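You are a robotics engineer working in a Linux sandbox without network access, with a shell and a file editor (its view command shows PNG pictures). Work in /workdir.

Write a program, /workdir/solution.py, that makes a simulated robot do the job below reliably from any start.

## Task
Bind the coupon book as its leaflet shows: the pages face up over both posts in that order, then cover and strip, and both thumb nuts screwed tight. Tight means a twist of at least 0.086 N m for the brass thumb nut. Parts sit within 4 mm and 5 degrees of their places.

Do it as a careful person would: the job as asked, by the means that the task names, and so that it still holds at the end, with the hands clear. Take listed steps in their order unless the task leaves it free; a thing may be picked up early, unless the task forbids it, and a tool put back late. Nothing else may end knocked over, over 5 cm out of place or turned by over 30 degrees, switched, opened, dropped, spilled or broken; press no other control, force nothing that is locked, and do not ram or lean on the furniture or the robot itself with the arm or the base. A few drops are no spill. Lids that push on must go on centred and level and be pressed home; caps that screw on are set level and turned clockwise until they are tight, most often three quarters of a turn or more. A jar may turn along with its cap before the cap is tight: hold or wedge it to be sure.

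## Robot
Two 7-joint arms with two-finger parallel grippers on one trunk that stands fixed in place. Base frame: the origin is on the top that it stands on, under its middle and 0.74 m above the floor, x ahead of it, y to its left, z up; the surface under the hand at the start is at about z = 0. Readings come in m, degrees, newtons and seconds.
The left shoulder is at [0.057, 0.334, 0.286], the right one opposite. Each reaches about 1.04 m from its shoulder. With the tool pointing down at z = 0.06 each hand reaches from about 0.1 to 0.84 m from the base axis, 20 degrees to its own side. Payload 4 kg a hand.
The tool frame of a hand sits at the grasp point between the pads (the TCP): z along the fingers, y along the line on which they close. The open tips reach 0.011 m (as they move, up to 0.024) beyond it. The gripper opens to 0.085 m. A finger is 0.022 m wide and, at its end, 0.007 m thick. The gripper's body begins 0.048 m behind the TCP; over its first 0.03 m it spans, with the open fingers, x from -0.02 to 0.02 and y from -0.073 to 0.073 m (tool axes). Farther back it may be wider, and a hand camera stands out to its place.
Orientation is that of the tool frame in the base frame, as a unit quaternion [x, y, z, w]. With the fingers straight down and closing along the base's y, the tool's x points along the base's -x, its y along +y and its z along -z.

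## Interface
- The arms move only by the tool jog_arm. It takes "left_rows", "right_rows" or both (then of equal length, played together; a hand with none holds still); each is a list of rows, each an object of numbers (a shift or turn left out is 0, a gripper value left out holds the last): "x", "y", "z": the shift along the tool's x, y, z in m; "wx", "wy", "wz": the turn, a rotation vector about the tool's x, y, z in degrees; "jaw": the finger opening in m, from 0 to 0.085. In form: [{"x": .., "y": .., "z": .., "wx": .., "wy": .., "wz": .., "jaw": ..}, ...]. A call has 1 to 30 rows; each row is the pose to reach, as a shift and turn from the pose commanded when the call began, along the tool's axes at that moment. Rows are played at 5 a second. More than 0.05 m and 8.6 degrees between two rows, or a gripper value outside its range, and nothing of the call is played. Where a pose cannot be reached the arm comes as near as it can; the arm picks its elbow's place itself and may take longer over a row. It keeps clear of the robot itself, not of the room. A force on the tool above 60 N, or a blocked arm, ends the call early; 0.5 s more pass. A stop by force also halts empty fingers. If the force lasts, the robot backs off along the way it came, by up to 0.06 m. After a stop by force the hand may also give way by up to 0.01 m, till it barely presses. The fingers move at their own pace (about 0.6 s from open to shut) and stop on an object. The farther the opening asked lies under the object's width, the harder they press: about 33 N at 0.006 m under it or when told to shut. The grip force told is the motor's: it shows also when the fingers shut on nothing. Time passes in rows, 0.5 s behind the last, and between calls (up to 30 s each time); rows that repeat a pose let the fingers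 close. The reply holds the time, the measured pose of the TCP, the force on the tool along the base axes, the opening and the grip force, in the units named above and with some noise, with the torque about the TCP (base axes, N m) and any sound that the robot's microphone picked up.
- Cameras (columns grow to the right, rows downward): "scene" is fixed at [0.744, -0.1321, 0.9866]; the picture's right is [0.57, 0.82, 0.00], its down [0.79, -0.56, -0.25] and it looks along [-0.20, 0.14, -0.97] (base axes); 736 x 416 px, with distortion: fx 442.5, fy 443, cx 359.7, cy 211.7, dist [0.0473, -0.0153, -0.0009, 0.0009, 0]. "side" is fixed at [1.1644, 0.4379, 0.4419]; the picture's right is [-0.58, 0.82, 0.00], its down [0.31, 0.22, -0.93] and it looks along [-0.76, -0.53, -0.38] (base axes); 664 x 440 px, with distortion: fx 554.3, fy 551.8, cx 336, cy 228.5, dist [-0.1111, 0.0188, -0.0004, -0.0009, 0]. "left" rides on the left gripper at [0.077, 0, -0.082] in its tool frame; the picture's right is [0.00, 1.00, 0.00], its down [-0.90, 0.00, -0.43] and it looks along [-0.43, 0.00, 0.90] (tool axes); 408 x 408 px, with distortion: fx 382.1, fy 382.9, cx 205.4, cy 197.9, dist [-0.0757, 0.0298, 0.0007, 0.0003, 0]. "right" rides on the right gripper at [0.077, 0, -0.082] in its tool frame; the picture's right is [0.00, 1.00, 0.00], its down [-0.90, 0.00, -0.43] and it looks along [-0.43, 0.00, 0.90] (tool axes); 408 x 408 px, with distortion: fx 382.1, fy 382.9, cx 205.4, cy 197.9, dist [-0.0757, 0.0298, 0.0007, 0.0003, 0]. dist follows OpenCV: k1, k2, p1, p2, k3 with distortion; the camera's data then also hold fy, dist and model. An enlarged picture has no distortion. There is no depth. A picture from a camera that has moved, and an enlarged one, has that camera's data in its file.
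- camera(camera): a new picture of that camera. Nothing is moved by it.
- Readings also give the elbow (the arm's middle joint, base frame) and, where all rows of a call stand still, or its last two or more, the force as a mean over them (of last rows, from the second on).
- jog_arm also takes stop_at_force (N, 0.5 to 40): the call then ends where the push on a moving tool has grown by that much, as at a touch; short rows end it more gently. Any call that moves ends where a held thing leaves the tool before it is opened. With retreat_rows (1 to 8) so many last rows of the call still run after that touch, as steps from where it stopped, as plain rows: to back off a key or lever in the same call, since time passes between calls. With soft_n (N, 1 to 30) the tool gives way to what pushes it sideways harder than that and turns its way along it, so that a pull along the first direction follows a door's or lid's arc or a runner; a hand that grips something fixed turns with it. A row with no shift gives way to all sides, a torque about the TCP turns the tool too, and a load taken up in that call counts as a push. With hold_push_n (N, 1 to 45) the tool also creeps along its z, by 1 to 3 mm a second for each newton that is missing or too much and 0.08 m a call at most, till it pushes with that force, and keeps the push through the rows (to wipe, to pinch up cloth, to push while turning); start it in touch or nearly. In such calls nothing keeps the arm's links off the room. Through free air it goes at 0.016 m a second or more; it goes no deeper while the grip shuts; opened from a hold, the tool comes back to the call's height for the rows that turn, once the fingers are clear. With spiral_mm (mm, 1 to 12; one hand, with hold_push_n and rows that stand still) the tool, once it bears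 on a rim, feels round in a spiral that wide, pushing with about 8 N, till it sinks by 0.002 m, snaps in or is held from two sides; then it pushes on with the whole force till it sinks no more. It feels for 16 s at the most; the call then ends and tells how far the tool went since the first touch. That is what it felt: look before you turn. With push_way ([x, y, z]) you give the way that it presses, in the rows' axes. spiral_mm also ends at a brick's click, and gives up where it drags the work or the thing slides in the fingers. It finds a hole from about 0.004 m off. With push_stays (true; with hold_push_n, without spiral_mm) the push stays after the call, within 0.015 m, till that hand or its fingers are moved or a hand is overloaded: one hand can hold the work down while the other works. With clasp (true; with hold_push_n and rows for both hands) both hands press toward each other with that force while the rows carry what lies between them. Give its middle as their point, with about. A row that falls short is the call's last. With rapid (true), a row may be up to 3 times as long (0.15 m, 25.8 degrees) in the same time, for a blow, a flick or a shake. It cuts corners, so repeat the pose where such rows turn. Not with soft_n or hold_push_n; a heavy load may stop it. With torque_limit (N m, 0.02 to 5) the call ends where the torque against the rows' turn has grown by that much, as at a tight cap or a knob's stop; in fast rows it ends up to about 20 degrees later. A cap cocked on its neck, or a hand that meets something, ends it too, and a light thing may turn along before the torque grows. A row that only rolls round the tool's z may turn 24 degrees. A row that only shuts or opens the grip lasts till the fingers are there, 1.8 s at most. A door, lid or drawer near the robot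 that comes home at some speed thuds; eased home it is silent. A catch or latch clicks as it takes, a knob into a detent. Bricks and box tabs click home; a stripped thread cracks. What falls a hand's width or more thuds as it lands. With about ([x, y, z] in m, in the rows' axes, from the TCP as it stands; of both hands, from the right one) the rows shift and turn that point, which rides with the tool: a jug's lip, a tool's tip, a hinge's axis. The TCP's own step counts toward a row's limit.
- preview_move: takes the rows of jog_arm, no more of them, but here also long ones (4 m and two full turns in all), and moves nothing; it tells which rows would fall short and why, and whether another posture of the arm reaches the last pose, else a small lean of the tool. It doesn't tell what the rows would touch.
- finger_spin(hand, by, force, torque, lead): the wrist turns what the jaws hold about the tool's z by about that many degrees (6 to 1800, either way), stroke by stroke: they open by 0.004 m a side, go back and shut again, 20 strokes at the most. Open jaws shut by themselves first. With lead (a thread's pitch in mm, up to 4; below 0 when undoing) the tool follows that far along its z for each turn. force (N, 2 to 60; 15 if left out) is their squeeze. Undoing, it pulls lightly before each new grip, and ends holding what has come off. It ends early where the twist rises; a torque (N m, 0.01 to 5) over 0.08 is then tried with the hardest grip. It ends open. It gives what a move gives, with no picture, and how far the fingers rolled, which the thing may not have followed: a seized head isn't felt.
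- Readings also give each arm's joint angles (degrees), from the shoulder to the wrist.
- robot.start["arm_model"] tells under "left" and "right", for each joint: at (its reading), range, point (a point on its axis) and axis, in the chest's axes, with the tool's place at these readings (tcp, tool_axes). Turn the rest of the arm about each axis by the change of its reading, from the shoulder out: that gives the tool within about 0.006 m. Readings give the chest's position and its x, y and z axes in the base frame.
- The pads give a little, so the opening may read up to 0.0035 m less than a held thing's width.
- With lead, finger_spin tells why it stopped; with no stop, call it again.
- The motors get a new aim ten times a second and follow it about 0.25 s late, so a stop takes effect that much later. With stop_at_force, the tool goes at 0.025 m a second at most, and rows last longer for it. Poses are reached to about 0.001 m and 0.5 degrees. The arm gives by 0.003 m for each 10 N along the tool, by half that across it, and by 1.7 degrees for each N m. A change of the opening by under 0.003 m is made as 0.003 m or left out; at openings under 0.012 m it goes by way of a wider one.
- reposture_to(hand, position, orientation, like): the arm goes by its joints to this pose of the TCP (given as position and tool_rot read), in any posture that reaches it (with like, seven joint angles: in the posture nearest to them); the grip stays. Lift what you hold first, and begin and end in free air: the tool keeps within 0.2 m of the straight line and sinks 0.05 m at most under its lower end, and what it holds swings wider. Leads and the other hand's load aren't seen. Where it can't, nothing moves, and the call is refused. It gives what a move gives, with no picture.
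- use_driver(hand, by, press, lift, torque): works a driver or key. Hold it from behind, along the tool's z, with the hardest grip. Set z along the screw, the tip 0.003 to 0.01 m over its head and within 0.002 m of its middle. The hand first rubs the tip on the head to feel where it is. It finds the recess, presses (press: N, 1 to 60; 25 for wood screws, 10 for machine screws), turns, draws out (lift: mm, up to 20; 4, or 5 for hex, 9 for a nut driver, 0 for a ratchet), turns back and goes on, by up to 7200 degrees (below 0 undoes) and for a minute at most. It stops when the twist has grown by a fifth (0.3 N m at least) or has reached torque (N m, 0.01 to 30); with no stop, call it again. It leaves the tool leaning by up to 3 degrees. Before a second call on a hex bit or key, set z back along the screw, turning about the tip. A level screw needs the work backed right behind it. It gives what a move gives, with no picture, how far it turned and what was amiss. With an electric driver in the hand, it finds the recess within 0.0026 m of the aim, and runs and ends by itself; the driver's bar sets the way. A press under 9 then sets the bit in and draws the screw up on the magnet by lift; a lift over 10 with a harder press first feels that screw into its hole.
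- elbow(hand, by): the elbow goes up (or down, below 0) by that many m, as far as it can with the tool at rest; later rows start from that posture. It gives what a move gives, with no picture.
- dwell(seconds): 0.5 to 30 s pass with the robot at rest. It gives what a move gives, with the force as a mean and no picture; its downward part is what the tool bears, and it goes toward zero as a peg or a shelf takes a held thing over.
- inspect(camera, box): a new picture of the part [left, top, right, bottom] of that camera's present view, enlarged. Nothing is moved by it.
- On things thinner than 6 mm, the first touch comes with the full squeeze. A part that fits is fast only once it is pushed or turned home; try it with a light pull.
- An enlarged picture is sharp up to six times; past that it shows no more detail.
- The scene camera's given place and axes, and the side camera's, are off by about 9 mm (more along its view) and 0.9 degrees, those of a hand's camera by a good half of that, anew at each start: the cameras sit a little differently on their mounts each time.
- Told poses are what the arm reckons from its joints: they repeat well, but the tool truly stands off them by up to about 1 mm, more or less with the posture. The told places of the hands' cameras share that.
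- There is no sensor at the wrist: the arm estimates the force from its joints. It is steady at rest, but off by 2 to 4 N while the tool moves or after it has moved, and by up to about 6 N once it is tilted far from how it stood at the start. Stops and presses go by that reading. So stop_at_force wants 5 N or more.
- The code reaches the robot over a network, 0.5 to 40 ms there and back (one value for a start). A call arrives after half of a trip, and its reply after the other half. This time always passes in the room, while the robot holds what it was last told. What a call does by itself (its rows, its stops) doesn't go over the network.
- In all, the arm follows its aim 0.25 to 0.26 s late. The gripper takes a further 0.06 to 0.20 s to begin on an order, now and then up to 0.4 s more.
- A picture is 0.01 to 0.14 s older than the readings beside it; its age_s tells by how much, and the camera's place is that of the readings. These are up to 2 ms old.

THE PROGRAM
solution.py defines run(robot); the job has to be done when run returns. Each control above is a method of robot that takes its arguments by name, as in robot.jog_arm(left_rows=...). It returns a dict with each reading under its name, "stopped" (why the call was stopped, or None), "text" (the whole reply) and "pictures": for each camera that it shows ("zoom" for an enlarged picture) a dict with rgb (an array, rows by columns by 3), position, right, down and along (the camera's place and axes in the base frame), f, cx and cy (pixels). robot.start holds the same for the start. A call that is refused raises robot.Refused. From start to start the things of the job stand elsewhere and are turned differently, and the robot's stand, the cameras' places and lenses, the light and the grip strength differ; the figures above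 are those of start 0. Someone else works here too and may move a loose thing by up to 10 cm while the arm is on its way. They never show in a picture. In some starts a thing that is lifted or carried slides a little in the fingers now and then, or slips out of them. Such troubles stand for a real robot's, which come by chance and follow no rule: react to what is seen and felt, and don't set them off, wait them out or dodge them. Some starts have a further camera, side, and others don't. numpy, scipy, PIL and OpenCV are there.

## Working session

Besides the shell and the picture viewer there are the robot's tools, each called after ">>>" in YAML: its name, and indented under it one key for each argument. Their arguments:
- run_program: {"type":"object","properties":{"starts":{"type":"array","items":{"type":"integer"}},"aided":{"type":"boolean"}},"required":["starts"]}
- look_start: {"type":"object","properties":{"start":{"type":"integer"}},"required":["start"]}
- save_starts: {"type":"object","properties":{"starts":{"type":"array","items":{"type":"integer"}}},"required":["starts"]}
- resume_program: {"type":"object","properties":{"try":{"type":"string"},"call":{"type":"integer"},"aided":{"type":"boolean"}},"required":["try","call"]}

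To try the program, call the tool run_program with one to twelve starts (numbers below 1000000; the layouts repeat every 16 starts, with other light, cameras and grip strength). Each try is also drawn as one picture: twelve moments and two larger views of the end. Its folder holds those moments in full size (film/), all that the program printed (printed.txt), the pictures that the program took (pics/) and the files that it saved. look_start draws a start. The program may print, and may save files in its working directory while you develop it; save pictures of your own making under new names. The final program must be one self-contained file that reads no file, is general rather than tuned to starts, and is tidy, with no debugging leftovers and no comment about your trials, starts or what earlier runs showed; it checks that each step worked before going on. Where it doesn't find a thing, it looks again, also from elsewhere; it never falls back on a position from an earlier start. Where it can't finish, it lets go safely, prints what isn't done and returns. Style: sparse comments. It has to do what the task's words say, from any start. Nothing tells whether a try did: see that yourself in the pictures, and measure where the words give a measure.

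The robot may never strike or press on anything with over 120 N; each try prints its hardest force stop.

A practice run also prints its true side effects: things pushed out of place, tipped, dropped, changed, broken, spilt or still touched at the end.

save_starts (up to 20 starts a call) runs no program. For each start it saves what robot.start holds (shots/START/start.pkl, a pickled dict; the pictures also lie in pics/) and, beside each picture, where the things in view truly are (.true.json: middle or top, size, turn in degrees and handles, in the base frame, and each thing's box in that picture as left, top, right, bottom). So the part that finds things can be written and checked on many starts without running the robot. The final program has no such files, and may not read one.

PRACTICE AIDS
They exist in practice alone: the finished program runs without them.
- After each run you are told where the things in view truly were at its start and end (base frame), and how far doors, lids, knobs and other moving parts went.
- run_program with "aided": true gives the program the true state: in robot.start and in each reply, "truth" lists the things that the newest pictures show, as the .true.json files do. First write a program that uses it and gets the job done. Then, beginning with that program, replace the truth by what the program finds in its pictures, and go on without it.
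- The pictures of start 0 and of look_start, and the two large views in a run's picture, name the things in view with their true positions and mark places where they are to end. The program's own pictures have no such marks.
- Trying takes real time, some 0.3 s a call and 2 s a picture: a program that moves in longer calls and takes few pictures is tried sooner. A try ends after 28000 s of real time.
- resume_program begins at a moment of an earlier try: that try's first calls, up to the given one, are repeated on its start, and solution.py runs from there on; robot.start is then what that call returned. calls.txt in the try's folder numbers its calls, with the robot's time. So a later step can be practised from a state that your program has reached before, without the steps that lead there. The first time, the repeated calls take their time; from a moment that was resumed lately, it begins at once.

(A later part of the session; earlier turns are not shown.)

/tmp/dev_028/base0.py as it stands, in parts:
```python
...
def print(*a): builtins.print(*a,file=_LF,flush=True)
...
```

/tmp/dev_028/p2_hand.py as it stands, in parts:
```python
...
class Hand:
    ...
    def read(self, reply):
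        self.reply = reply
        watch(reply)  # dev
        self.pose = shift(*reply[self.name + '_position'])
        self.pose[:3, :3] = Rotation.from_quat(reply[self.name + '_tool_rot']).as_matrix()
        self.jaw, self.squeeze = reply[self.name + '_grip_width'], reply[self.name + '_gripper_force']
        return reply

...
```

```bash
cd /workdir; for d in runs/029_start*; do echo "== $d: $(cat $d/printed.txt | head -3)"; grep -h "WATCH\|^places\|^headroom\|^mount\|^search\|^book\|touched early" $d/log.txt | cut -c1-150; grep -h "^spin" $d/log.txt | cut -c1-75; done
```

```text
== runs/029_start109608: 
mount right [-3.23 -0.09 -2.67] [ 0.07 -0.02  0.02] [440.17  99.28  10.5 ] 179.842 0.684
mount left [-0.74  4.78 -1.87] [-0.17  0.22  0.18] [440.55  99.68  10.5 ] -179.93 0.708
spin 720 0.12 720.0 None [380.6 118.9  63.6] 0.617 [-6.4, 51.9, -63.8, 115.
spin 720 0.12 720.0 None [380.2 118.8  64.3] 0.115 [-6.8, 51.5, -63.8, 115.
spin 720 0.12 720.0 None [380.8 118.5  64.5] 0.162 [-6.8, 51.8, -64.1, 115.
spin 720 0.12 2.0 the twist at the wrist rose to the torque asked for [380.
spin 60 0.15 2.0 the twist at the wrist rose to the torque asked for [379.8
spin 720 0.12 720.0 None [380.4  80.4  64.4] 0.413 [-1.7, 54.6, -65.5, 111.
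spin 720 0.12 720.0 None [380.3  81.3  63.1] 0.413 [-1.3, 53.8, -64.1, 111.
spin 720 0.12 681.0 the twist at the wrist rose to the torque asked for [38
spin 60 0.15 2.0 the twist at the wrist rose to the torque asked for [381.7
spin 60 0.12 2.0 the twist at the wrist rose to the torque asked for [380.9
== runs/029_start120809: 
mount right [ 3.   -3.94 -6.1 ] [-0.52  0.16  0.2 ] [439.57  98.23  10.5 ] 179.727 0.739
mount left [-4.64 -8.67 -6.81] [ 0.34  0.42 -0.37] [440.01  99.2   10.5 ] 179.967 0.809
spin 720 0.12 720.0 None [380.7 118.9  63.9] 0.229 [-7.1, 52.3, -64.8, 115.
spin 720 0.12 720.0 None [380.3 119.4  63. ] 0.413 [-7.0, 51.4, -63.6, 116.
spin 720 0.12 694.0 the twist at the wrist rose to the torque asked for [38
spin 60 0.15 60.0 None [381.2 118.3  65.1] 0.115 [2.9, 40.7, -44.5, 116.0, 
spin 720 0.12 720.0 None [380.   81.2  63.9] 0.413 [-2.2, 54.4, -65.3, 111.
spin 720 0.12 720.0 None [380.3  80.1  62. ] 0.473 [-0.7, 52.7, -62.7, 112.
spin 720 0.12 720.0 None [380.9  80.7  63.4] 0.256 [-1.0, 53.4, -63.7, 111.
spin 720 0.12 18.0 the twist at the wrist rose to the torque asked for [380
spin 60 0.15 2.0 the twist at the wrist rose to the torque asked for [380.9
spin 60 0.12 36.0 the twist at the wrist rose to the torque asked for [381.
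== runs/029_start132010: 
mount right [-0.85  5.46  0.32] [-0.33  0.03 -0.07] [452.17  41.7   10.5 ] 135.588 0.772
mount left [ 1.08  0.66 -9.38] [ 0.13 -0.1   0.16] [451.63  41.74  10.5 ] 134.903 0.75
places [0.96 0.99 0.99 1.   1.01 1.02 1.03 1.05]
headroom 60.247 [350.  -71.1 386.9]
spin 720 0.12 720.0 None [423.3  98.3  64.3] 0.573 [28.8, 55.7, -40.8, 78.2
spin 720 0.12 720.0 None [423.1  98.   63.5] 0.362 [29.1, 55.6, -40.8, 78.6
spin 720 0.12 720.0 None [422.4  98.   64.7] 0.413 [28.8, 55.7, -41.3, 78.5
spin 720 0.12 2.0 the twist at the wrist rose to the torque asked for [424.
spin 60 0.15 2.0 the twist at the wrist rose to the torque asked for [423.9
spin 720 0.12 720.0 None [395.9  71.2  64.3] 1.196 [29.6, 50.9, -37.4, 87.1
spin 720 0.12 720.0 None [397.   71.2  64. ] 0.256 [27.6, 51.6, -39.9, 87.4
spin 720 0.12 698.0 the twist at the wrist rose to the torque asked for [39
spin 60 0.15 41.0 the twist at the wrist rose to the torque asked for [397.
spin 60 0.12 2.0 the twist at the wrist rose to the torque asked for [422.9
== runs/029_start143211: 
mount right [-2.06 -2.26  1.91] [-0.27  0.21 -0.09] [416.94  -7.52  10.5 ] -134.778 0.806
mount left [ 1.78  1.88 -6.33] [-0.52  0.01 -0.06] [416.2  -7.3  10.5] -135.206 0.811
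spin 720 0.12 720.0 None [361.4 -36.1  64.9] 0.573 [14.4, 59.8, -66.0, 98.6
spin 720 0.12 720.0 None [359.9 -37.   64.6] 0.229 [15.3, 59.3, -64.8, 98.0
spin 720 0.12 681.0 the twist at the wrist rose to the torque asked for [36
spin 60 0.15 31.0 the twist at the wrist rose to the torque asked for [360.
spin 720 0.12 720.0 None [387.5 -62.7  64.3] 0.256 [16.7, 63.0, -66.2, 90.1
spin 720 0.12 720.0 None [388.8 -62.5  64.8] 0.617 [17.7, 62.0, -64.4, 89.8
spin 720 0.12 701.0 the twist at the wrist rose to the torque asked for [38
spin 60 0.15 2.0 the twist at the wrist rose to the torque asked for [386.1
spin 60 0.12 2.0 the twist at the wrist rose to the torque asked for [359.7
== runs/029_start20000: 
mount right [ 0.41 -0.42 10.68] [-0.44 -0.17  0.22] [452.29  42.53  10.5 ] 135.172 0.739
mount left [  5.6    0.31 -12.79] [ 0.2  -0.01  0.17] [452.01  42.54  10.5 ] 134.957 0.767
spin 720 0.12 720.0 None [423.3  98.6  65. ] 0.344 [28.9, 55.6, -41.0, 78.3
spin 720 0.12 720.0 None [423.7  98.8  64.2] 0.413 [29.4, 55.4, -40.4, 78.6
spin 720 0.12 680.0 the twist at the wrist rose to the torque asked for [42
spin 60 0.15 2.0 the twist at the wrist rose to the torque asked for [424. 
spin 720 0.12 720.0 None [395.1  71.8  64.8] 0.486 [27.5, 51.3, -39.9, 87.9
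spin 720 0.12 720.0 None [396.   71.2  64.8] 0.697 [27.9, 51.8, -40.4, 87.1
spin 720 0.12 720.0 None [396.4  72.   64.1] 0.472 [27.6, 52.0, -40.7, 87.1
spin 720 0.12 2.0 the twist at the wrist rose to the torque asked for [395.
spin 60 0.15 2.0 the twist at the wrist rose to the torque asked for [396.5
spin 60 0.12 2.0 the twist at the wrist rose to the torque asked for [423. 
== runs/029_start31201: 
mount right [3.18 1.55 1.59] [ 0.42  0.31 -0.06] [452.56  42.72  10.5 ] 135.092 0.8
mount left [-3.65  3.88 -0.45] [-0.42 -0.01 -0.18] [451.93  42.84  10.5 ] 134.979 0.816
spin 720 0.12 720.0 None [424.8  98.6  65.3] 0.472 [29.2, 55.8, -40.8, 77.7
spin 720 0.12 720.0 None [425.1  98.5  64.3] 0.458 [29.0, 55.9, -41.2, 78.0
spin 720 0.12 691.0 the twist at the wrist rose to the torque asked for [42
spin 60 0.15 17.0 the twist at the wrist rose to the torque asked for [423.
spin 720 0.12 720.0 None [397.2  70.8  63.5] 0.344 [27.7, 51.5, -39.5, 87.5
spin 720 0.12 720.0 None [397.4  70.8  63.9] 0.362 [27.5, 51.8, -40.4, 87.4
spin 720 0.12 720.0 None [395.6  71.3  63.2] 0.344 [27.3, 51.9, -40.6, 87.6
spin 720 0.12 18.0 the twist at the wrist rose to the torque asked for [395
spin 60 0.15 60.0 None [396.4  71.6  65.2] 0.324 [18.2, 62.2, -63.6, 87.7, 
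spin 60 0.12 2.0 the twist at the wrist rose to the torque asked for [423.8
== runs/029_start42402: 
mount right [  0.82  -4.01 -10.32] [-0.55  0.22 -0.12] [439.61 100.07  10.5 ] 179.897 0.765
mount left [ 2.75 -0.17  1.88] [-0.36  0.19  0.02] [439.59 100.08  10.5 ] -179.836 0.793
search [-0.4 -0.1 -2.8] 764.3 None
spin 720 0.12 720.0 None [380.5 119.3  64.9] 0.486 [-7.3, 52.5, -65.2, 115.
spin 720 0.12 720.0 None [380.7 119.4  64.9] 0.769 [-6.6, 51.8, -64.0, 115.
spin 720 0.12 694.0 the twist at the wrist rose to the torque asked for [37
spin 60 0.15 2.0 the twist at the wrist rose to the torque asked for [381.7
spin 720 0.12 720.0 None [380.9  81.6  64.9] 0.486 [-1.8, 54.6, -65.5, 111.
spin 720 0.12 720.0 None [381.2  81.6  63.1] 0.512 [-0.9, 53.4, -63.3, 111.
spin 720 0.12 681.0 the twist at the wrist rose to the torque asked for [38
spin 60 0.15 2.0 the twist at the wrist rose to the torque asked for [380.2
spin 60 0.12 2.0 the twist at the wrist rose to the torque asked for [379.9
== runs/029_start53603: 
mount right [-2.81 -1.84 -5.35] [ 0.11  0.04 -0.11] [439.4   98.57  10.5 ] -179.953 0.709
mount left [-6.44  1.46  1.81] [ 0.09  0.14 -0.68] [440.47  99.88  10.5 ] -179.967 0.805
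spin 720 0.12 720.0 None [380.  118.9  64. ] 0.668 [-6.6, 51.9, -64.4, 115.
spin 720 0.12 720.0 None [380.6 119.   64.6] 0.811 [-6.3, 51.7, -63.9, 115.
spin 720 0.12 681.0 the twist at the wrist rose to the torque asked for [38
spin 60 0.15 2.0 the twist at the wrist rose to the torque asked for [381.1
spin 720 0.12 720.0 None [379.9  81.3  64.1] 0.413 [-1.5, 53.8, -64.7, 112.
spin 720 0.12 720.0 None [380.8  81.2  64.3] 0.697 [-0.6, 53.1, -63.3, 111.
spin 720 0.12 720.0 None [380.8  81.4  65.9] 0.256 [-1.3, 53.3, -64.3, 111.
spin 720 0.12 2.0 the twist at the wrist rose to the torque asked for [381.
spin 60 0.15 17.0 the twist at the wrist rose to the torque asked for [380.
spin 60 0.12 2.0 the twist at the wrist rose to the torque asked for [381.1
== runs/029_start64804: 
mount right [-0.24  0.82 -9.47] [ 0.24 -0.21  0.04] [452.91 -42.47  10.5 ] -134.859 0.701
mount left [-2.57 -1.47 -3.55] [-0.42 -0.32 -0.05] [451.75 -41.26  10.5 ] -134.989 0.769
places [0.35 0.39 0.39 0.4  0.4  0.44 0.46 0.47]
headroom 947.758 [426.1 453.1 393.1]
spin 720 0.12 720.0 None [395.9 -70.5  64.7] 0.512 [17.1, 64.0, -66.5, 87.6
spin 720 0.12 720.0 None [396.3 -69.8  63.9] 0.472 [17.6, 63.2, -65.2, 88.0
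spin 720 0.12 695.0 the twist at the wrist rose to the torque asked for [39
spin 60 0.15 2.0 the twist at the wrist rose to the torque asked for [395.7
spin 720 0.12 720.0 None [422.7 -97.   64.3] 0.668 [19.6, 67.3, -67.5, 78.7
spin 720 0.12 720.0 None [424.4 -97.3  64. ] 0.362 [20.6, 66.1, -65.1, 78.6
spin 720 0.12 681.0 the twist at the wrist rose to the torque asked for [42
spin 60 0.15 3.0 the twist at the wrist rose to the torque asked for [423.5
spin 60 0.12 2.0 the twist at the wrist rose to the torque asked for [397.8
== runs/029_start76005: 
mount right [0.08 0.63 0.29] [ 0.46  0.09 -0.42] [452.25  42.21  10.5 ] 135.212 0.775
mount left [ 1.41 -4.51  3.79] [-0.11  0.01 -0.06] [452.51  41.4   10.5 ] 135.179 0.762
places [0.   0.56 0.61 0.77 0.82]
book (array([1.94, 0.61]), np.float64(1.2776127958730872))
places [0.   0.03 0.04 0.04 0.05 0.07 0.33 0.35]
spin 720 0.12 720.0 None [423.5  98.   64.7] 0.413 [28.9, 55.7, -41.0, 78.3
spin 720 0.12 720.0 None [423.2  98.6  64.9] 0.512 [28.3, 55.9, -41.8, 78.4
spin 720 0.12 681.0 the twist at the wrist rose to the torque asked for [42
spin 60 0.15 2.0 the twist at the wrist rose to the torque asked for [423. 
spin 720 0.12 720.0 None [396.2  71.4  63.9] 0.472 [27.4, 51.4, -40.0, 88.2
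spin 720 0.12 720.0 None [396.3  71.4  63.7] 0.668 [27.3, 52.2, -40.8, 86.8
spin 720 0.12 720.0 None [397.   71.1  64.5] 0.413 [27.6, 51.7, -40.5, 87.5
spin 720 0.12 18.0 the twist at the wrist rose to the torque asked for [397
spin 60 0.15 31.0 the twist at the wrist rose to the torque asked for [397.
spin 60 0.12 12.0 the twist at the wrist rose to the torque asked for [422.
== runs/029_start87206: 
mount right [ 6.92 -2.49 -2.48] [-0.12 -0.37 -0.04] [452.99  42.42  10.5 ] 134.736 0.69
mount left [-1.26 -2.43 -3.86] [-0.2  -0.04  0.35] [452.02  43.48  10.5 ] 134.855 0.767
spin 720 0.12 720.0 None [423.4  99.4  64.1] 0.324 [-5.6, 56.2, -65.0, 106.
spin 720 0.12 720.0 None [423.2  99.5  64.6] 0.617 [-4.6, 54.9, -63.1, 106.
spin 720 0.12 720.0 None [422.4  99.3  64.7] 0.472 [-4.7, 54.7, -62.9, 106.
spin 720 0.12 11.0 the twist at the wrist rose to the torque asked for [423
spin 60 0.15 60.0 None [423.3  99.6  64.5] 0.162 [7.8, 41.8, -37.0, 107.6, 
spin 720 0.12 720.0 None [396.9  72.5  65.1] 0.256 [28.3, 51.3, -39.1, 87.1
spin 720 0.12 720.0 None [396.2  71.7  63.5] 0.648 [27.8, 51.9, -40.7, 87.4
spin 720 0.12 720.0 None [396.3  71.9  64.6] 0.769 [27.4, 52.2, -40.7, 86.6
spin 720 0.12 17.0 the twist at the wrist rose to the torque asked for [397
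spin 60 0.15 60.0 None [397.4  72.1  65.5] 0.115 [17.9, 63.7, -65.9, 86.9, 
spin 60 0.12 60.0 None [424.   99.3  65.6] 0.413 [22.1, 62.9, -59.0, 78.5, 
spin 720 0.12 38.0 the twist at the wrist rose to the torque asked for [422
spin 60 0.15 60.0 None [423.3  99.6  65. ] 0.162 [22.0, 63.7, -60.4, 78.3, 
== runs/029_start98407: 
mount right [ 3.16 -0.66 -5.09] [0.52 0.22 0.48] [452.86 -41.83  10.5 ] -135.089 0.799
mount left [-1.19  2.62 -5.49] [-0.22 -0.21 -0.02] [452.56 -42.07  10.5 ] -134.71 0.79
places [0.   0.56 0.62 0.77 0.82]
book (array([-0.4 , -0.98]), np.float64(-0.14579910661753748))
places [0.37 0.37 0.37 0.39 0.4  0.4  0.41 0.41]
headroom -5.18 [ 443.9 -339.1  396.8]
headroom -6.7 [ 445.9 -320.   393. ]
headroom -9.46 [ 447.9 -300.8  386.1]
headroom -5.1 [ 444.  -350.9  397. ]
headroom -7.54 [ 446.9 -332.   390.9]
headroom -11.54 [ 451.  -311.   380.9]
headroom 5.34 [ 431.8 -342.9  423.1]
WATCH 831.1 heard: thud
places [0.09 0.09 0.09 0.09 0.1  0.1  0.16 0.16]
places [1.89 2.11 2.16 2.18 2.18 2.25 2.25 2.31]
spin 720 0.12 720.0 None [396.4 -70.2  65. ] 0.617 [14.2, 40.7, -34.4, 108.
spin 720 0.12 720.0 None [396.1 -70.   64.4] 0.413 [13.7, 41.4, -36.1, 108.
spin 720 0.12 704.0 the twist at the wrist rose to the torque asked for [39
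spin 60 0.15 2.0 the twist at the wrist rose to the torque asked for [397.5
spin 720 0.12 720.0 None [423.6 -97.4  64.3] 0.573 [20.4, 67.3, -66.8, 77.6
spin 720 0.12 720.0 None [423.6 -98.1  64. ] 0.688 [20.6, 66.1, -65.3, 79.0
spin 720 0.12 720.0 None [424.2 -98.   63.4] 0.362 [20.8, 66.5, -65.4, 77.9
spin 720 0.12 12.0 the twist at the wrist rose to the torque asked for [424
spin 60 0.15 60.0 None [423.4 -98.1  65.5] 0.115 [25.0, 58.9, -50.4, 78.6, 
spin 60 0.12 2.0 the twist at the wrist rose to the torque asked for [395.9
```

```bash
cd /workdir; grep -n "WATCH" runs/029_start98407/log.txt; n=$(grep -n "WATCH 831" runs/029_start98407/log.txt | cut -d: -f1); sed -n "$((n-75)),$((n+45))p" runs/029_start98407/log.txt | sed 's/array//g; s/np.float64//g; s/  */ /g; s/\[ /[/g; s/ \]/]/g' | grep -v "^candidate\|preview" | cut -c1-190
```

```text
539:WATCH 831.1 heard: thud
 picture 92
 move right [473.66 -20.75 200.] miss [0.06 0.13 -0.8] [0.11 0.04 -0.26] F [-0.1, -1.9, 1.7] jaw 0.085 0.0 q [4. 49. -66. 80. -135. -79. -26.] 768.5 
 move right [748.3 -109.79 115.21] miss [-0.95 1.05 -0.01] [0.11 -0.07 0.07] F [0.2, -0.4, 1.6] jaw 0.085 0.0 q [-2. 67. -59. 56. -120. -66. -0.] 771.3 
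 picture 93
small nut [((0.9), ([762.65, -118.45, 14.])), ((0.26), ([723.9, -92.2, 14.])), ((0.21), ([712.65, -80.95, 14.]))]
 move right [750.44 -124.23 81.78] miss [0.26 1.13 -0.4] [-0.01 0.09 -0.31] F [0.6, -1.5, 2.0] jaw 0.085 0.1 q [-2. 67. -52. 58. -123. -61. -40.] 774.9 
 picture 94
 move right [742.65 -115.13 82.14] miss [-1.24 0.38 0.09] [-0.08 -0.2 -0.41] F [-0.8, -2.0, 0.9] jaw 0.085 0.0 q [-4. 70. -62. 57. -114. -66. 37.] 779.7 
 picture 95
fit nut [761.58 -118.83 15.54] 90.685 0.909 [0.83]
shade top [1.0831611156463623, 1.0693398714065552]
grasp nut [758.86 -119.55 39.39] -165.0 15.0 room 9.537 roll -1.99 of 840 (0.015, 1.6, -15)
 move right [753.36 -121.03 60.64] miss [-0.13 0.98 -0.01] [-0. -0.05 -0.05] F [0.1, -0.8, 1.4] jaw 0.026 0.0 q [-2. 70. -54. 56. -121. -62. -30.] 787.3 
 picture 96
still there [-0.68 0.14 0.9] 0.868
 move right [758.31 -119.38 38.93] miss [-0.55 -0.04 0.32] [-0. -0.05 -0.05] F [0.8, -1.3, 1.6] jaw 0.026 0.1 q [-1. 72. -53. 55. -120. -60. -30.] 791.9 
 move right [758.19 -119.41 39.39] miss [-0.42 -0.13 0.22] [-0.02 0.07 -0.04] F [0.8, -1.2, 1.4] jaw 0.026 0.0 q [-1. 72. -53. 55. -120. -60. -30.] 792.6 
 grip 0.009 -> 0.015 22.3 [0.8, -1.0, 1.9] 
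 move right [758.19 -119.41 54.39] miss [0.17 -0.1 0.48] [0.11 0.08 0.05] F [0.2, -0.4, 1.0] jaw 0.015 21.9 q [-1. 70. -54. 54. -121. -62. -29.] 795.2 
places [0.37 0.37 0.37 0.39 0.4 0.4 0.41 0.41]
lay [530.79 33.02 38.86] -74.71 67.528 41.204
 move right [530.79 33.02 85.] miss [0.38 -0.3 0.3] [-0.16 -0.02 0.15] F [-1.1, -0.1, -0.1] jaw 0.015 21.8 q [11. 67. -67. 69. -120. -78. 33.] 801.1 
 move right [530.79 33.02 138.86] miss [0.46 0.67 -0.3] [-0.07 0.24 0.05] F [-0.7, -1.4, -0.1] jaw 0.015 22.5 q [0. 67. -77. 73. -125. -73. 38.] 802.9 
headroom -5.18 [443.9 -339.1 396.8]
 move right [530.79 33.02 85.] miss [0.21 0.69 0.3] [-0.39 -0.13 -0.02] F [-0.2, -1.8, 1.2] jaw 0.015 21.7 q [11. 68. -67. 69. -119. -78. 32.] 804.6 
lay [544.86 47.23 38.86] -74.71 67.285 36.639
 move right [544.86 47.23 85.] miss [0.13 0.18 -0.3] [-0.23 -0.11 -0.09] F [0.6, -1.2, 0.3] jaw 0.015 21.6 q [14. 69. -67. 64. -119. -80. 35.] 805.4 
 move right [544.86 47.23 138.86] miss [0.59 -0.22 0.09] [0.03 0.01 -0.05] F [0.7, -0.6, 1.2] jaw 0.015 21.9 q [3. 68. -76. 68. -126. -75. 40.] 807.1 
headroom -6.7 [445.9 -320. 393.]
 move right [544.86 47.23 85.] miss [0.42 0.26 0.3] [-0.23 -0.11 -0.09] F [-0.1, 0.2, 1.6] jaw 0.015 22.1 q [14. 69. -66. 63. -120. -80. 35.] 808.9 
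lay [558.93 61.44 38.86] -74.71 67.058 31.65
 move right [558.93 61.44 85.] miss [0.24 -0.28 0.4] [-0.16 -0.02 -0.09] F [1.2, -0.7, 1.5] jaw 0.015 22.2 q [16. 70. -66. 58. -120. -82. 38.] 809.7 
 move right [558.93 61.44 138.86] miss [0.17 0.88 0.93] [0.1 0.1 -0.06] F [0.5, -0.5, 0.2] jaw 0.015 21.3 q [6. 68. -75. 62. -126. -76. 42.] 811.5 
headroom -9.46 [447.9 -300.8 386.1]
 move right [558.93 61.44 85.] miss [0.34 0.48 -0.2] [-0. 0. -0.09] F [-0.6, -1.3, 0.5] jaw 0.015 21.8 q [17. 70. -65. 57. -120. -82. 38.] 813.2 
lay [552.11 11.91 38.86] -74.71 70.35 39.252
 move right [552.11 11.91 85.] miss [0.2 0.36 0.4] [-0.09 0.07 -0.09] F [-1.3, -0.7, 1.0] jaw 0.015 21.8 q [9. 68. -67. 68. -120. -79. 36.] 814.7 
 move right [552.11 11.91 138.86] miss [0.43 -0. 0.03] [-0.11 -0.17 -0.03] F [0.0, -2.8, 2.5] jaw 0.015 22.1 q [-2. 67. -76. 71. -126. -74. 42.] 816.4 
headroom -5.1 [444. -350.9 397.]
 move right [552.11 11.91 85.] miss [0.33 0.28 -0.] [-0.02 0.16 -0.18] F [0.4, -0.7, 2.1] jaw 0.015 21.6 q [9. 68. -67. 68. -120. -79. 36.] 818.1 
lay [566.18 26.12 38.86] -74.71 70.02 34.586
 move right [566.18 26.12 85.] miss [0.66 -0.22 0.3] [0.07 0.09 -0.18] F [0.9, -1.0, 2.0] jaw 0.015 21.9 q [12. 69. -66. 62. -120. -80. 39.] 818.9 
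 move right [566.18 26.12 138.86] miss [0.13 0.04 0.21] [0.03 0.01 -0.05] F [-0.2, 1.0, 1.8] jaw 0.015 22.2 q [1. 68. -75. 66. -127. -76. 44.] 820.6 
headroom -7.54 [446.9 -332. 390.9]
 move right [566.18 26.12 85.] miss [0.85 -0.16 -0.1] [-0.34 0.12 -0.09] F [-0.3, -0.6, 1.0] jaw 0.015 21.8 q [11. 69. -67. 62. -119. -80. 38.] 822.3 
lay [580.25 40.34 38.86] -74.71 69.71 29.467
 move right [580.25 40.34 85.] miss [-0.22 0.3 0.2] [-0.09 0.07 -0.18] F [0.7, 0.9, 0.0] jaw 0.015 22.2 q [14. 71. -66. 56. -119. -82. 41.] 823.1 
 move right [580.25 40.34 138.86] miss [0.77 0.7 0.97] [0.12 -0.06 -0.06] F [-1.1, -1.3, 1.0] jaw 0.015 21.8 q [4. 69. -75. 60. -126. -78. 46.] 824.9 
headroom -11.54 [451. -311. 380.9]
 move right [580.25 40.34 85.] miss [0.85 -0.23 0.1] [-0.32 -0.04 -0.02] F [0.3, -0.1, -1.3] jaw 0.015 22.0 q [14. 71. -66. 56. -119. -82. 41.] 826.6 
lay [529.96 32.9 38.86] -89.71 52.488 45.57
 move right [529.96 32.9 85.] miss [0.5 0.04 0.8] [0.24 -0.08 -0.13] F [0.3, -1.0, 1.2] jaw 0.015 21.1 q [12. 66. -64. 69. -122. -77. 19.] 828.3 
 move right [529.96 32.9 138.86] miss [0.26 -0.26 0.59] [-0.13 0.03 -0.11] F [0.3, -1.9, 1.7] jaw 0.015 21.9 q [-0. 63. -73. 78. -125. -67. 20.] 830.0 
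headroom 5.34 [431.8 -342.9 423.1]
WATCH 831.1 heard: thud
 move right [529.96 32.9 50.86] miss [11.57 -0.13 40.63] [-0.03 -0.05 0.04] F [-0.2, -0.9, 0.8] jaw 0.009 0.1 q [-0. 67. -72. 80. -121. -63. 19.] 831.1 stopped in row 4 (right hand): the hel
 move right [529.96 32.9 85.] miss [0.4 0.44 -0.3] [0.16 0.16 -0.13] F [1.0, 0.3, 1.8] jaw 0.009 0.0 q [12. 66. -65. 69. -122. -77. 18.] 833.7 
lay [509.47 54.12 38.86] -74.71 64.668 42.767
 move right [547.99 51.07 120.] miss [0.46 -0.44 0.] [-0. -0. 0.1] F [0.0, -1.0, 0.4] jaw 0.085 0.2 q [17. 63. -58. 60. -130. -80. -19.] 836.0 
 picture 97
small nut [((0.58), ([524.15, 15.8 , 14.])), ((0.23), ([512.9 , -0.45, 14.]))]
 move right [534.11 16.72 85.] miss [0.81 -0.21 0.1] [-0.22 -0.24 -0.25] F [0.8, -1.0, 0.3] jaw 0.085 0.0 q [14. 60. -51. 70. -134. -70. -60.] 839.2 
 picture 98
 move right [524.97 25.77 85.] miss [0.32 -0.2 -0.4] [0.33 0.15 -0.07] F [0.0, -1.3, 0.6] jaw 0.085 0.1 q [11. 66. -64. 71. -123. -76. 13.] 843.4 
 picture 99
fit nut [522.94 14.35 17.39] 162.365 100.208 [0.71]
 move right [521.19 8.88 85.] miss [-0.05 0.76 -0.2] [-0.07 0.09 -0.18] F [0.5, 0.3, 1.5] jaw 0.085 0.0 q [9. 64. -63. 75. -124. -74. -0.] 847.2 
 picture 100
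shade end [1.0099530220031738]
 move right [524.43 18.97 85.] miss [0.11 -0.88 -0.4] [-0.16 0.01 -0.38] F [0.1, 0.0, 0.6] jaw 0.085 0.1 q [22. 52. -29. 73. -154. -61. -149.] 853.4 
 move right [524.7 19.82 85.] miss [-0.13 -0.48 -0.1] [-0.35 -0.11 0.14] F [0.1, 0.4, 1.8] jaw 0.085 0.1 q [24. 52. -26. 73. -157. -60. -160.] 854.5 
 picture 101
shade end [1.0099530220031738, 0.09897200763225555]
grasp nut [525.7 22.92 38.24] -107.795 0.0 room 1.976 roll 34.915 of 4 (0.015, 6.125, 0)
 move right [525.62 22.68 85.] miss [0.68 0.5 0.4] [-0. 0. -0.09] F [-0.1, -1.2, 1.7] jaw 0.026 0.0 q [11. 64. -61. 72. -126. -74. -12.] 860.9 
 move right [525.7 22.92 60.24] miss [0.08 -0.02 -0.04] [0.07 -0.09 0.14] F [1.5, -0.8, 0.5] jaw 0.026 0.1 q [11. 67. -62. 73. -122. -73. -0.] 862.2 
 picture 102
still there [-0.06 -0.08 0.16] 0.912
 move right [525.64 22.84 37.76] miss [0.05 -0.05 -0.36] [0.07 -0.09 -0.02] F [-0.4, -0.9, 1.3] jaw 0.026 0.1 q [11. 68. -60. 73. -121. -70. -1.] 866.0 
 move right [525.64 22.84 38.24] miss [-0.05 -0.02 0.16] [0.16 -0.03 -0.02] F [-0.1, -1.3, 1.6] jaw 0.026 0.0 q [11. 68. -60. 73. -121. -71. -1.] 866.8 
 grip 0.009 -> 0.014 18.4 [-0.5, -0.8, 1.7] 
 move right [525.64 22.84 53.24] miss [0.08 0.04 0.06] [0.16 -0.03 -0.02] F [0.2, 0.1, 2.3] jaw 0.014 18.6 q [11. 67. -61. 73. -122. -72. -0.] 869.4 
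places [0.09 0.09 0.09 0.09 0.1 0.1 0.16 0.16]
lay [557.58 21.38 38.13] -134.71 9.918 33.294
 move right [557.58 21.38 85.] miss [0.1 -0.21 -0.1] [0.15 -0.06 0.25] F [0.4, -2.0, 2.0] jaw 0.014 18.3 q [13. 65. -57. 65. -128. -75. -19.] 873.8 
 move right [557.58 21.38 98.13] miss [-0.12 0.42 -0.03] [0.11 0.04 0.25] F [0.0, -1.6, -0.1] jaw 0.014 17.9 q [12. 64. -58. 64. -129. -76. -18.] 874.5 
 move right [557.58 21.38 50.13] miss [0.45 -0.14 -0.13] [0.11 0.04 0.25] F [-0.4, -1.4, -1.2] jaw 0.014 18.4 q [13. 67. -56. 66. -127. -71. -20.] 875.5 
 move right [557.58 21.38 32.13] miss [0.44 0.27 5.77] [0.15 -0.06 0.25] F [0.4, -0.5, -0.3] jaw 0.014 18.1 q [12. 68. -56. 66. -125. -71. -21.] 879.3 stopped in row 11 (right hand): the for
 move right [558.1 21.5 38.3] miss [-0.56 -0.29 0.6] [-0.04 0.11 0.] F [0.7, -1.1, -0.7] jaw 0.014 18.0 q [12. 68. -56. 67. -125. -71. -21.] 880.0 
 grip 0.023 -> 0.023 0.0 [0.7, -1.0, -0.6] 
 move right [557.58 21.38 85.] miss [-0.18 -0.21 -0.] [0.11 0.04 -0.26] F [0.5, -0.5, 0.8] jaw 0.023 0.1 q [12. 65. -58. 65. -128. -75. -20.] 882.8 
 move right [568.85 32.77 120.] miss [-0.65 -0.28 0.7] [0.12 0.3 -0.16] F [0.7, -1.3, 0.5] jaw 0.085 0.0 q [14. 64. -58. 59. -129. -80. -17.] 884.0 
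 picture 103
small nut [((0.62), ([551.27, 16.25, 14.])), ((0.31), ([515.02, 3.75, 14.]))]
 move right [561.22 17.17 85.] miss [-0.9 -0.31 0.2] [-0.23 0.1 -0.25] F [1.6, -0.5, 2.1] jaw 0.085 0.1 q [14. 62. -50. 65. -134. -72. -56.] 887.5 
 picture 104
 move right [552.09 26.22 85.] miss [-0.51 -1.05 0.1] [0.16 -0.01 -0.23] F [0.2, 0.4, 1.6] jaw 0.085 0.0 q [12. 67. -63. 66. -123. -78. 17.] 891.8 
 picture 105
fit nut [550.39 15.47 17.51] 135.459 95.541 [0.86]
```

```bash
cd /workdir; for d in runs/02[3-9]_start*; do python3 - $d <<'E'
import sys,re,numpy as np
d=sys.argv[1]
try: L=open(d+'/log.txt').read().split('\n')
except: sys.exit()
f=[float(l.split()[4]) for l in L if l.startswith('  grip 0.05 ') and float(l.split()[4])>3]
fn=[float(l.split()[4]) for l in L if l.startswith('  grip 0.009 ') and float(l.split()[4])>3]
s=[' '.join(l.split()[2:4])+('*' if 'twist' in l else '') for l in L if l.startswith('spin 60') or (l.startswith('spin') and 'twist' in l)]
print(d[5:],np.round(np.median(f),1),np.round(np.median(fn),1) if fn else None,s)
E
done | sort -k2 -n | cut -c1-200
```

```text
026_start66 nan None []
023_start62 15.8 15.8 ['0.12 700.0*', '0.16 60.0', '0.12 681.0*', '0.16 2.0*', '0.12 2.0*']
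026_start67 16.6 16.9 ['0.12 2.0*', '0.15 2.0*', '0.12 2.0*', '0.15 12.0*', '0.12 2.0*']
026_start64 17.4 19.6 ['0.12 2.0*', '0.15 17.0*', '0.12 2.0*', '0.15 22.0*', '0.12 2.0*']
025_start61 17.5 20.1 ['0.12 688.0*', '0.16 2.0*', '0.12 680.0*', '0.16 60.0', '0.12 2.0*', '0.09 2.0*', '0.12 12.0*', '0.16 11.0*', '0.16 12.0*', '0.2 60.0', '0.2 60.0', '0.09 1.0*', '0.12 37.0*', '0
027_start64 17.5 20.0 ['0.12 681.0*', '0.15 2.0*', '0.12 18.0*', '0.15 22.0*', '0.12 11.0*']
029_start132010 17.5 17.5 ['0.12 2.0*', '0.15 2.0*', '0.12 698.0*', '0.15 41.0*', '0.12 2.0*']
029_start120809 17.6 17.2 ['0.12 694.0*', '0.15 60.0', '0.12 18.0*', '0.15 2.0*', '0.12 36.0*']
029_start76005 17.6 20.2 ['0.12 681.0*', '0.15 2.0*', '0.12 18.0*', '0.15 31.0*', '0.12 12.0*']
023_start61 17.7 17.9 ['0.12 704.0*', '0.16 2.0*', '0.12 701.0*', '0.16 60.0', '0.12 12.0*']
024_start61 17.9 19.6 ['0.12 18.0*', '0.16 60.0', '0.12 701.0*', '0.16 60.0', '0.12 30.0*']
029_start64804 18.0 20.8 ['0.12 695.0*', '0.15 2.0*', '0.12 681.0*', '0.15 3.0*', '0.12 2.0*']
023_start59 18.5 18.4 ['0.12 700.0*', '0.16 60.0', '0.12 701.0*', '0.16 2.0*', '0.12 2.0*']
029_start31201 18.8 18.2 ['0.12 691.0*', '0.15 17.0*', '0.12 18.0*', '0.15 60.0', '0.12 2.0*']
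029_start53603 19.3 19.2 ['0.12 681.0*', '0.15 2.0*', '0.12 2.0*', '0.15 17.0*', '0.12 2.0*']
027_start69 19.4 21.1 ['0.12 12.0*', '0.15 22.0*', '0.12 681.0*', '0.15 2.0*', '0.12 2.0*']
029_start87206 19.4 15.6 ['0.12 11.0*', '0.15 60.0', '0.12 17.0*', '0.15 60.0', '0.12 60.0', '0.12 38.0*', '0.15 60.0']
026_start69 19.5 21.7 ['0.12 12.0*', '0.15 22.0*', '0.12 687.0*', '0.15 2.0*', '0.12 2.0*']
023_start52 19.9 19.5 ['0.12 681.0*', '0.16 2.0*', '0.12 681.0*', '0.16 2.0*', '0.12 2.0*']
029_start42402 19.9 20.7 ['0.12 694.0*', '0.15 2.0*', '0.12 681.0*', '0.15 2.0*', '0.12 2.0*']
023_start63 20.0 22.3 ['0.12 685.0*', '0.16 2.0*', '0.12 681.0*', '0.16 3.0*', '0.12 2.0*']
027_start7 21.0 21.6 ['0.12 244.0*', '0.15 60.0', '0.12 18.0*', '0.15 60.0', '0.12 60.0', '0.12 42.0*', '0.15 60.0']
024_start7 21.1 21.5 ['0.12 38.0*', '0.16 60.0', '0.12 2.0*', '0.16 46.0*', '0.12 70.0*']
025_start7 21.2 21.7 ['0.12 708.0*', '0.16 60.0', '0.12 3.0*', '0.16 60.0', '0.12 2.0*', '0.16 60.0', '0.09 2.0*', '0.12 2.0*', '0.16 60.0', '0.16 60.0', '0.2 60.0', '0.2 60.0', '0.09 2.0*', '0.12 2.0
026_start7 21.2 21.6 ['0.12 680.0*', '0.15 60.0', '0.12 2.0*', '0.15 60.0', '0.12 11.0*']
023_start60 21.6 21.8 ['0.12 681.0*', '0.16 22.0*', '0.12 2.0*', '0.16 2.0*', '0.12 2.0*']
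027_start66 22.1 20.2 ['0.12 23.0*', '0.15 60.0', '0.12 681.0*', '0.15 42.0*', '0.12 2.0*']
029_start98407 22.4 22.2 ['0.12 704.0*', '0.15 2.0*', '0.12 12.0*', '0.15 60.0', '0.12 2.0*']
023_start49 23.5 23.2 ['0.12 680.0*', '0.16 18.0*', '0.12 2.0*', '0.16 13.0*', '0.12 2.0*']
029_start143211 24.1 22.6 ['0.12 681.0*', '0.15 31.0*', '0.12 701.0*', '0.15 2.0*', '0.12 2.0*']
026_start70 24.5 23.6 ['0.12 687.0*', '0.15 31.0*', '0.12 2.0*', '0.15 22.0*', '0.12 2.0*']
024_start77 24.7 24.4 ['0.12 688.0*', '0.16 2.0*', '0.12 2.0*', '0.16 2.0*', '0.12 2.0*']
029_start109608 25.1 26.0 ['0.12 2.0*', '0.15 2.0*', '0.12 681.0*', '0.15 2.0*', '0.12 2.0*']
029_start20000 25.1 25.0 ['0.12 680.0*', '0.15 2.0*', '0.12 2.0*', '0.15 2.0*', '0.12 2.0*']
023_start55 26.3 23.7 ['0.12 691.0*', '0.16 18.0*', '0.12 680.0*', '0.16 12.0*', '0.12 2.0*']
023_start74 29.4 33.0 ['0.12 2.0*', '0.16 47.0*', '0.12 688.0*', '0.16 2.0*', '0.12 2.0*']
023_start56 30.2 31.2 ['0.12 692.0*', '0.16 21.0*', '0.12 691.0*', '0.16 11.0*', '0.12 2.0*']
numpy/_core/fromnumeric.py:3860: RuntimeWarning: Mean of empty slice.
  return _methods._mean(a, axis=axis, dtype=dtype,
numpy/_core/_methods.py:144: RuntimeWarning: invalid value encountered in scalar divide
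  ret = ret.dtype.type(ret / rcount)
```

```bash
cd /workdir; cat dev/t_arm.py; cat dev/t_lay.py; cat dev/load.py
```

```text
exec(open('/workdir/dev/load.py').read())
import json, re, glob, sys
def chain(model, q):
    T = np.eye(4); pts = []
    for at, p, a, angle in zip(model['at'], model['point'], model['axis'], q):
        pts.append(apply(T, p))
        T = T @ shift(*p) @ twist(np.r_[0, 0, 0, np.array(a) * np.radians(angle - at)]) @ shift(*-np.array(p))
    return np.array(pts + [apply(T, model['tcp'])]) + [0, 0, 0.2858]
def leaflet(s):
    th = json.load(open(f'/workdir/shots/{s % 16}/pics/000_scene.true.json'))['things']
    l = [t for t in th if 'leaflet' in t['name']][0]
    return level(l['centre'], 0, l['yaw'] + 90) @ shift(-0.0965) @ turn('y', 27)
def gap(pts, L):
    out = []
    for a, b in zip(pts[1:-1], pts[2:]):
        p = apply(inverse(L), a + np.linspace(0, 1, 20)[:, None] * (b - a))
        q = np.clip(p, [0, -0.21, 0], [0, 0.21, 0.297])
        out.append(np.linalg.norm(p - q, axis=1).min())
    return np.array(out)
if __name__ == '__main__':
  for log in sorted(sum((glob.glob(f'/workdir/runs/{r}*/log.txt') for r in sys.argv[1:]), [])):
    s = int(log.split('start')[1].split('/')[0]); st = pickle.load(open(f'/workdir/shots/{s % 16}/start.pkl', 'rb')); L = leaflet(s)
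    rows = []
    for line in open(log):
        m = re.match(r'\s+move (\w+) \[([^\]]*)\].* q \[([^\]]*)\] (\S+)', line)
        if m:
            q = np.array(m.group(3).split(), float)
            rows.append((gap(chain(st['arm_model'][m.group(1)], q), L), m.group(1), m.group(2), q, m.group(4)))
    print(log.split('/')[-2], s % 16)
    for part in (slice(0, 2), slice(2, 4), slice(4, 6)):
        g, *rest = min(rows, key=lambda r: r[0][part].min())
        print('    ', np.round(g * 1000), *rest)
exec(open('/workdir/dev/t_arm.py').read().split("if __name__")[0])
def note(*a): print('   ', *a)
for s in (0, 7, 2, 8, 12):
    th = json.load(open(f'/workdir/shots/{s % 16}/pics/000_scene.true.json'))['things']
    t = [t for t in th if 'back' in t['name']][0]
    class R: start = pickle.load(open(f'/workdir/shots/{s % 16}/start.pkl', 'rb'))
    b = Binder(R); b.site = b.book = level(t['centre'], 0.0105, t['yaw'] + 90); b.stack = 0.029
    b.homes = {t['name']: level(t['centre'], 0.019, t['yaw'] + 90) for t in th if 'page' in t['name'] or 'cover' in t['name']}
    print(s, t['centre'], t['yaw'])
    for hand in b.hands:
        hand.width = NUT.width
        held = shift(-0.005, 0, 0.0195) @ turn('y', 90)
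        print('  ', hand.name, apply(inverse(b.site), np.r_[hand.shoulder, 0])[:2])
        for G in b.resting_places(hand, NUT, held, 62)[:5]:
            P = hand.links(G); p = apply(inverse(leaflet(s)), P)
            gap = np.linalg.norm(p - np.clip(p, [0, -0.21, 0], [0, 0.21, 0.297]), axis=1).min()
            print('       ', apply(inverse(b.site), G[:3, 3])[:2] * 1000, 'dir', round(wrap(heading(G, 1) + 90 - hand.bearing(G))), 'roll', round(hand.roll(G)), 'head', round(b.headroom(P) * 1000), 'gap', round(gap * 1000), 'q2', round(np.degrees(np.arccos((P[6][2] - 0.286) / 0.421))))
import pickle, cv2, numpy as np
exec(open('/workdir/dev/p1_vision.py').read()); exec(open('/workdir/dev/p2_hand.py').read())
def watch(r): pass
def note(*a): print(*[round(float(x), 3) if isinstance(x, (float, np.floating)) else x for x in a])
exec(open('/workdir/dev/p3_task.py').read())
np.set_printoptions(precision=2, suppress=True, linewidth=250)
def load(run, n, mount=None):
    p = pickle.load(open(f'/workdir/runs/{run}/v{n:03d}.pkl', 'rb'))
    p['rgb'] = cv2.imread(f'/workdir/runs/{run}/v{n:03d}.png')[:, :, ::-1].copy()
    h = p['hand']
    v = View(p, (h[1].copy() if mount is None else mount), h[2], h[3]) if h else View(p)
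    v.raw = p['rgb']
    return v
def draw(view, pts, img=None, col=(0,255,0), k=1):
    if img is None: img = cv2.resize(view.raw[:, :, ::-1].copy(), None, fx=k, fy=k, interpolation=cv2.INTER_CUBIC)
    for u in view.project(np.asarray(pts)):
        cv2.circle(img, tuple(int(round(((c + 0.5) * k - 0.5) * 16)) for c in u), 16, col, -1, cv2.LINE_AA, 4)
    return img
def edge_pts(part, view, T):
    eye = apply(inverse(T), view.pose[:3, 3])
    return apply(T, part.edges(eye, np.linalg.norm(eye) / view.f)[0])
def load5(start, name, mount):
    from scipy.spatial.transform import Rotation
    p = pickle.load(open(f'/workdir/runs/005_start{start}/{name}.pkl', 'rb'))
    t = p.get('tool'); tool = None
    if t:
        tool = shift(*t[0]); tool[:3, :3] = t[1]
    v = View(p, mount, tool, t[2] if t else None); v.raw = p['rgb']
    return v
```

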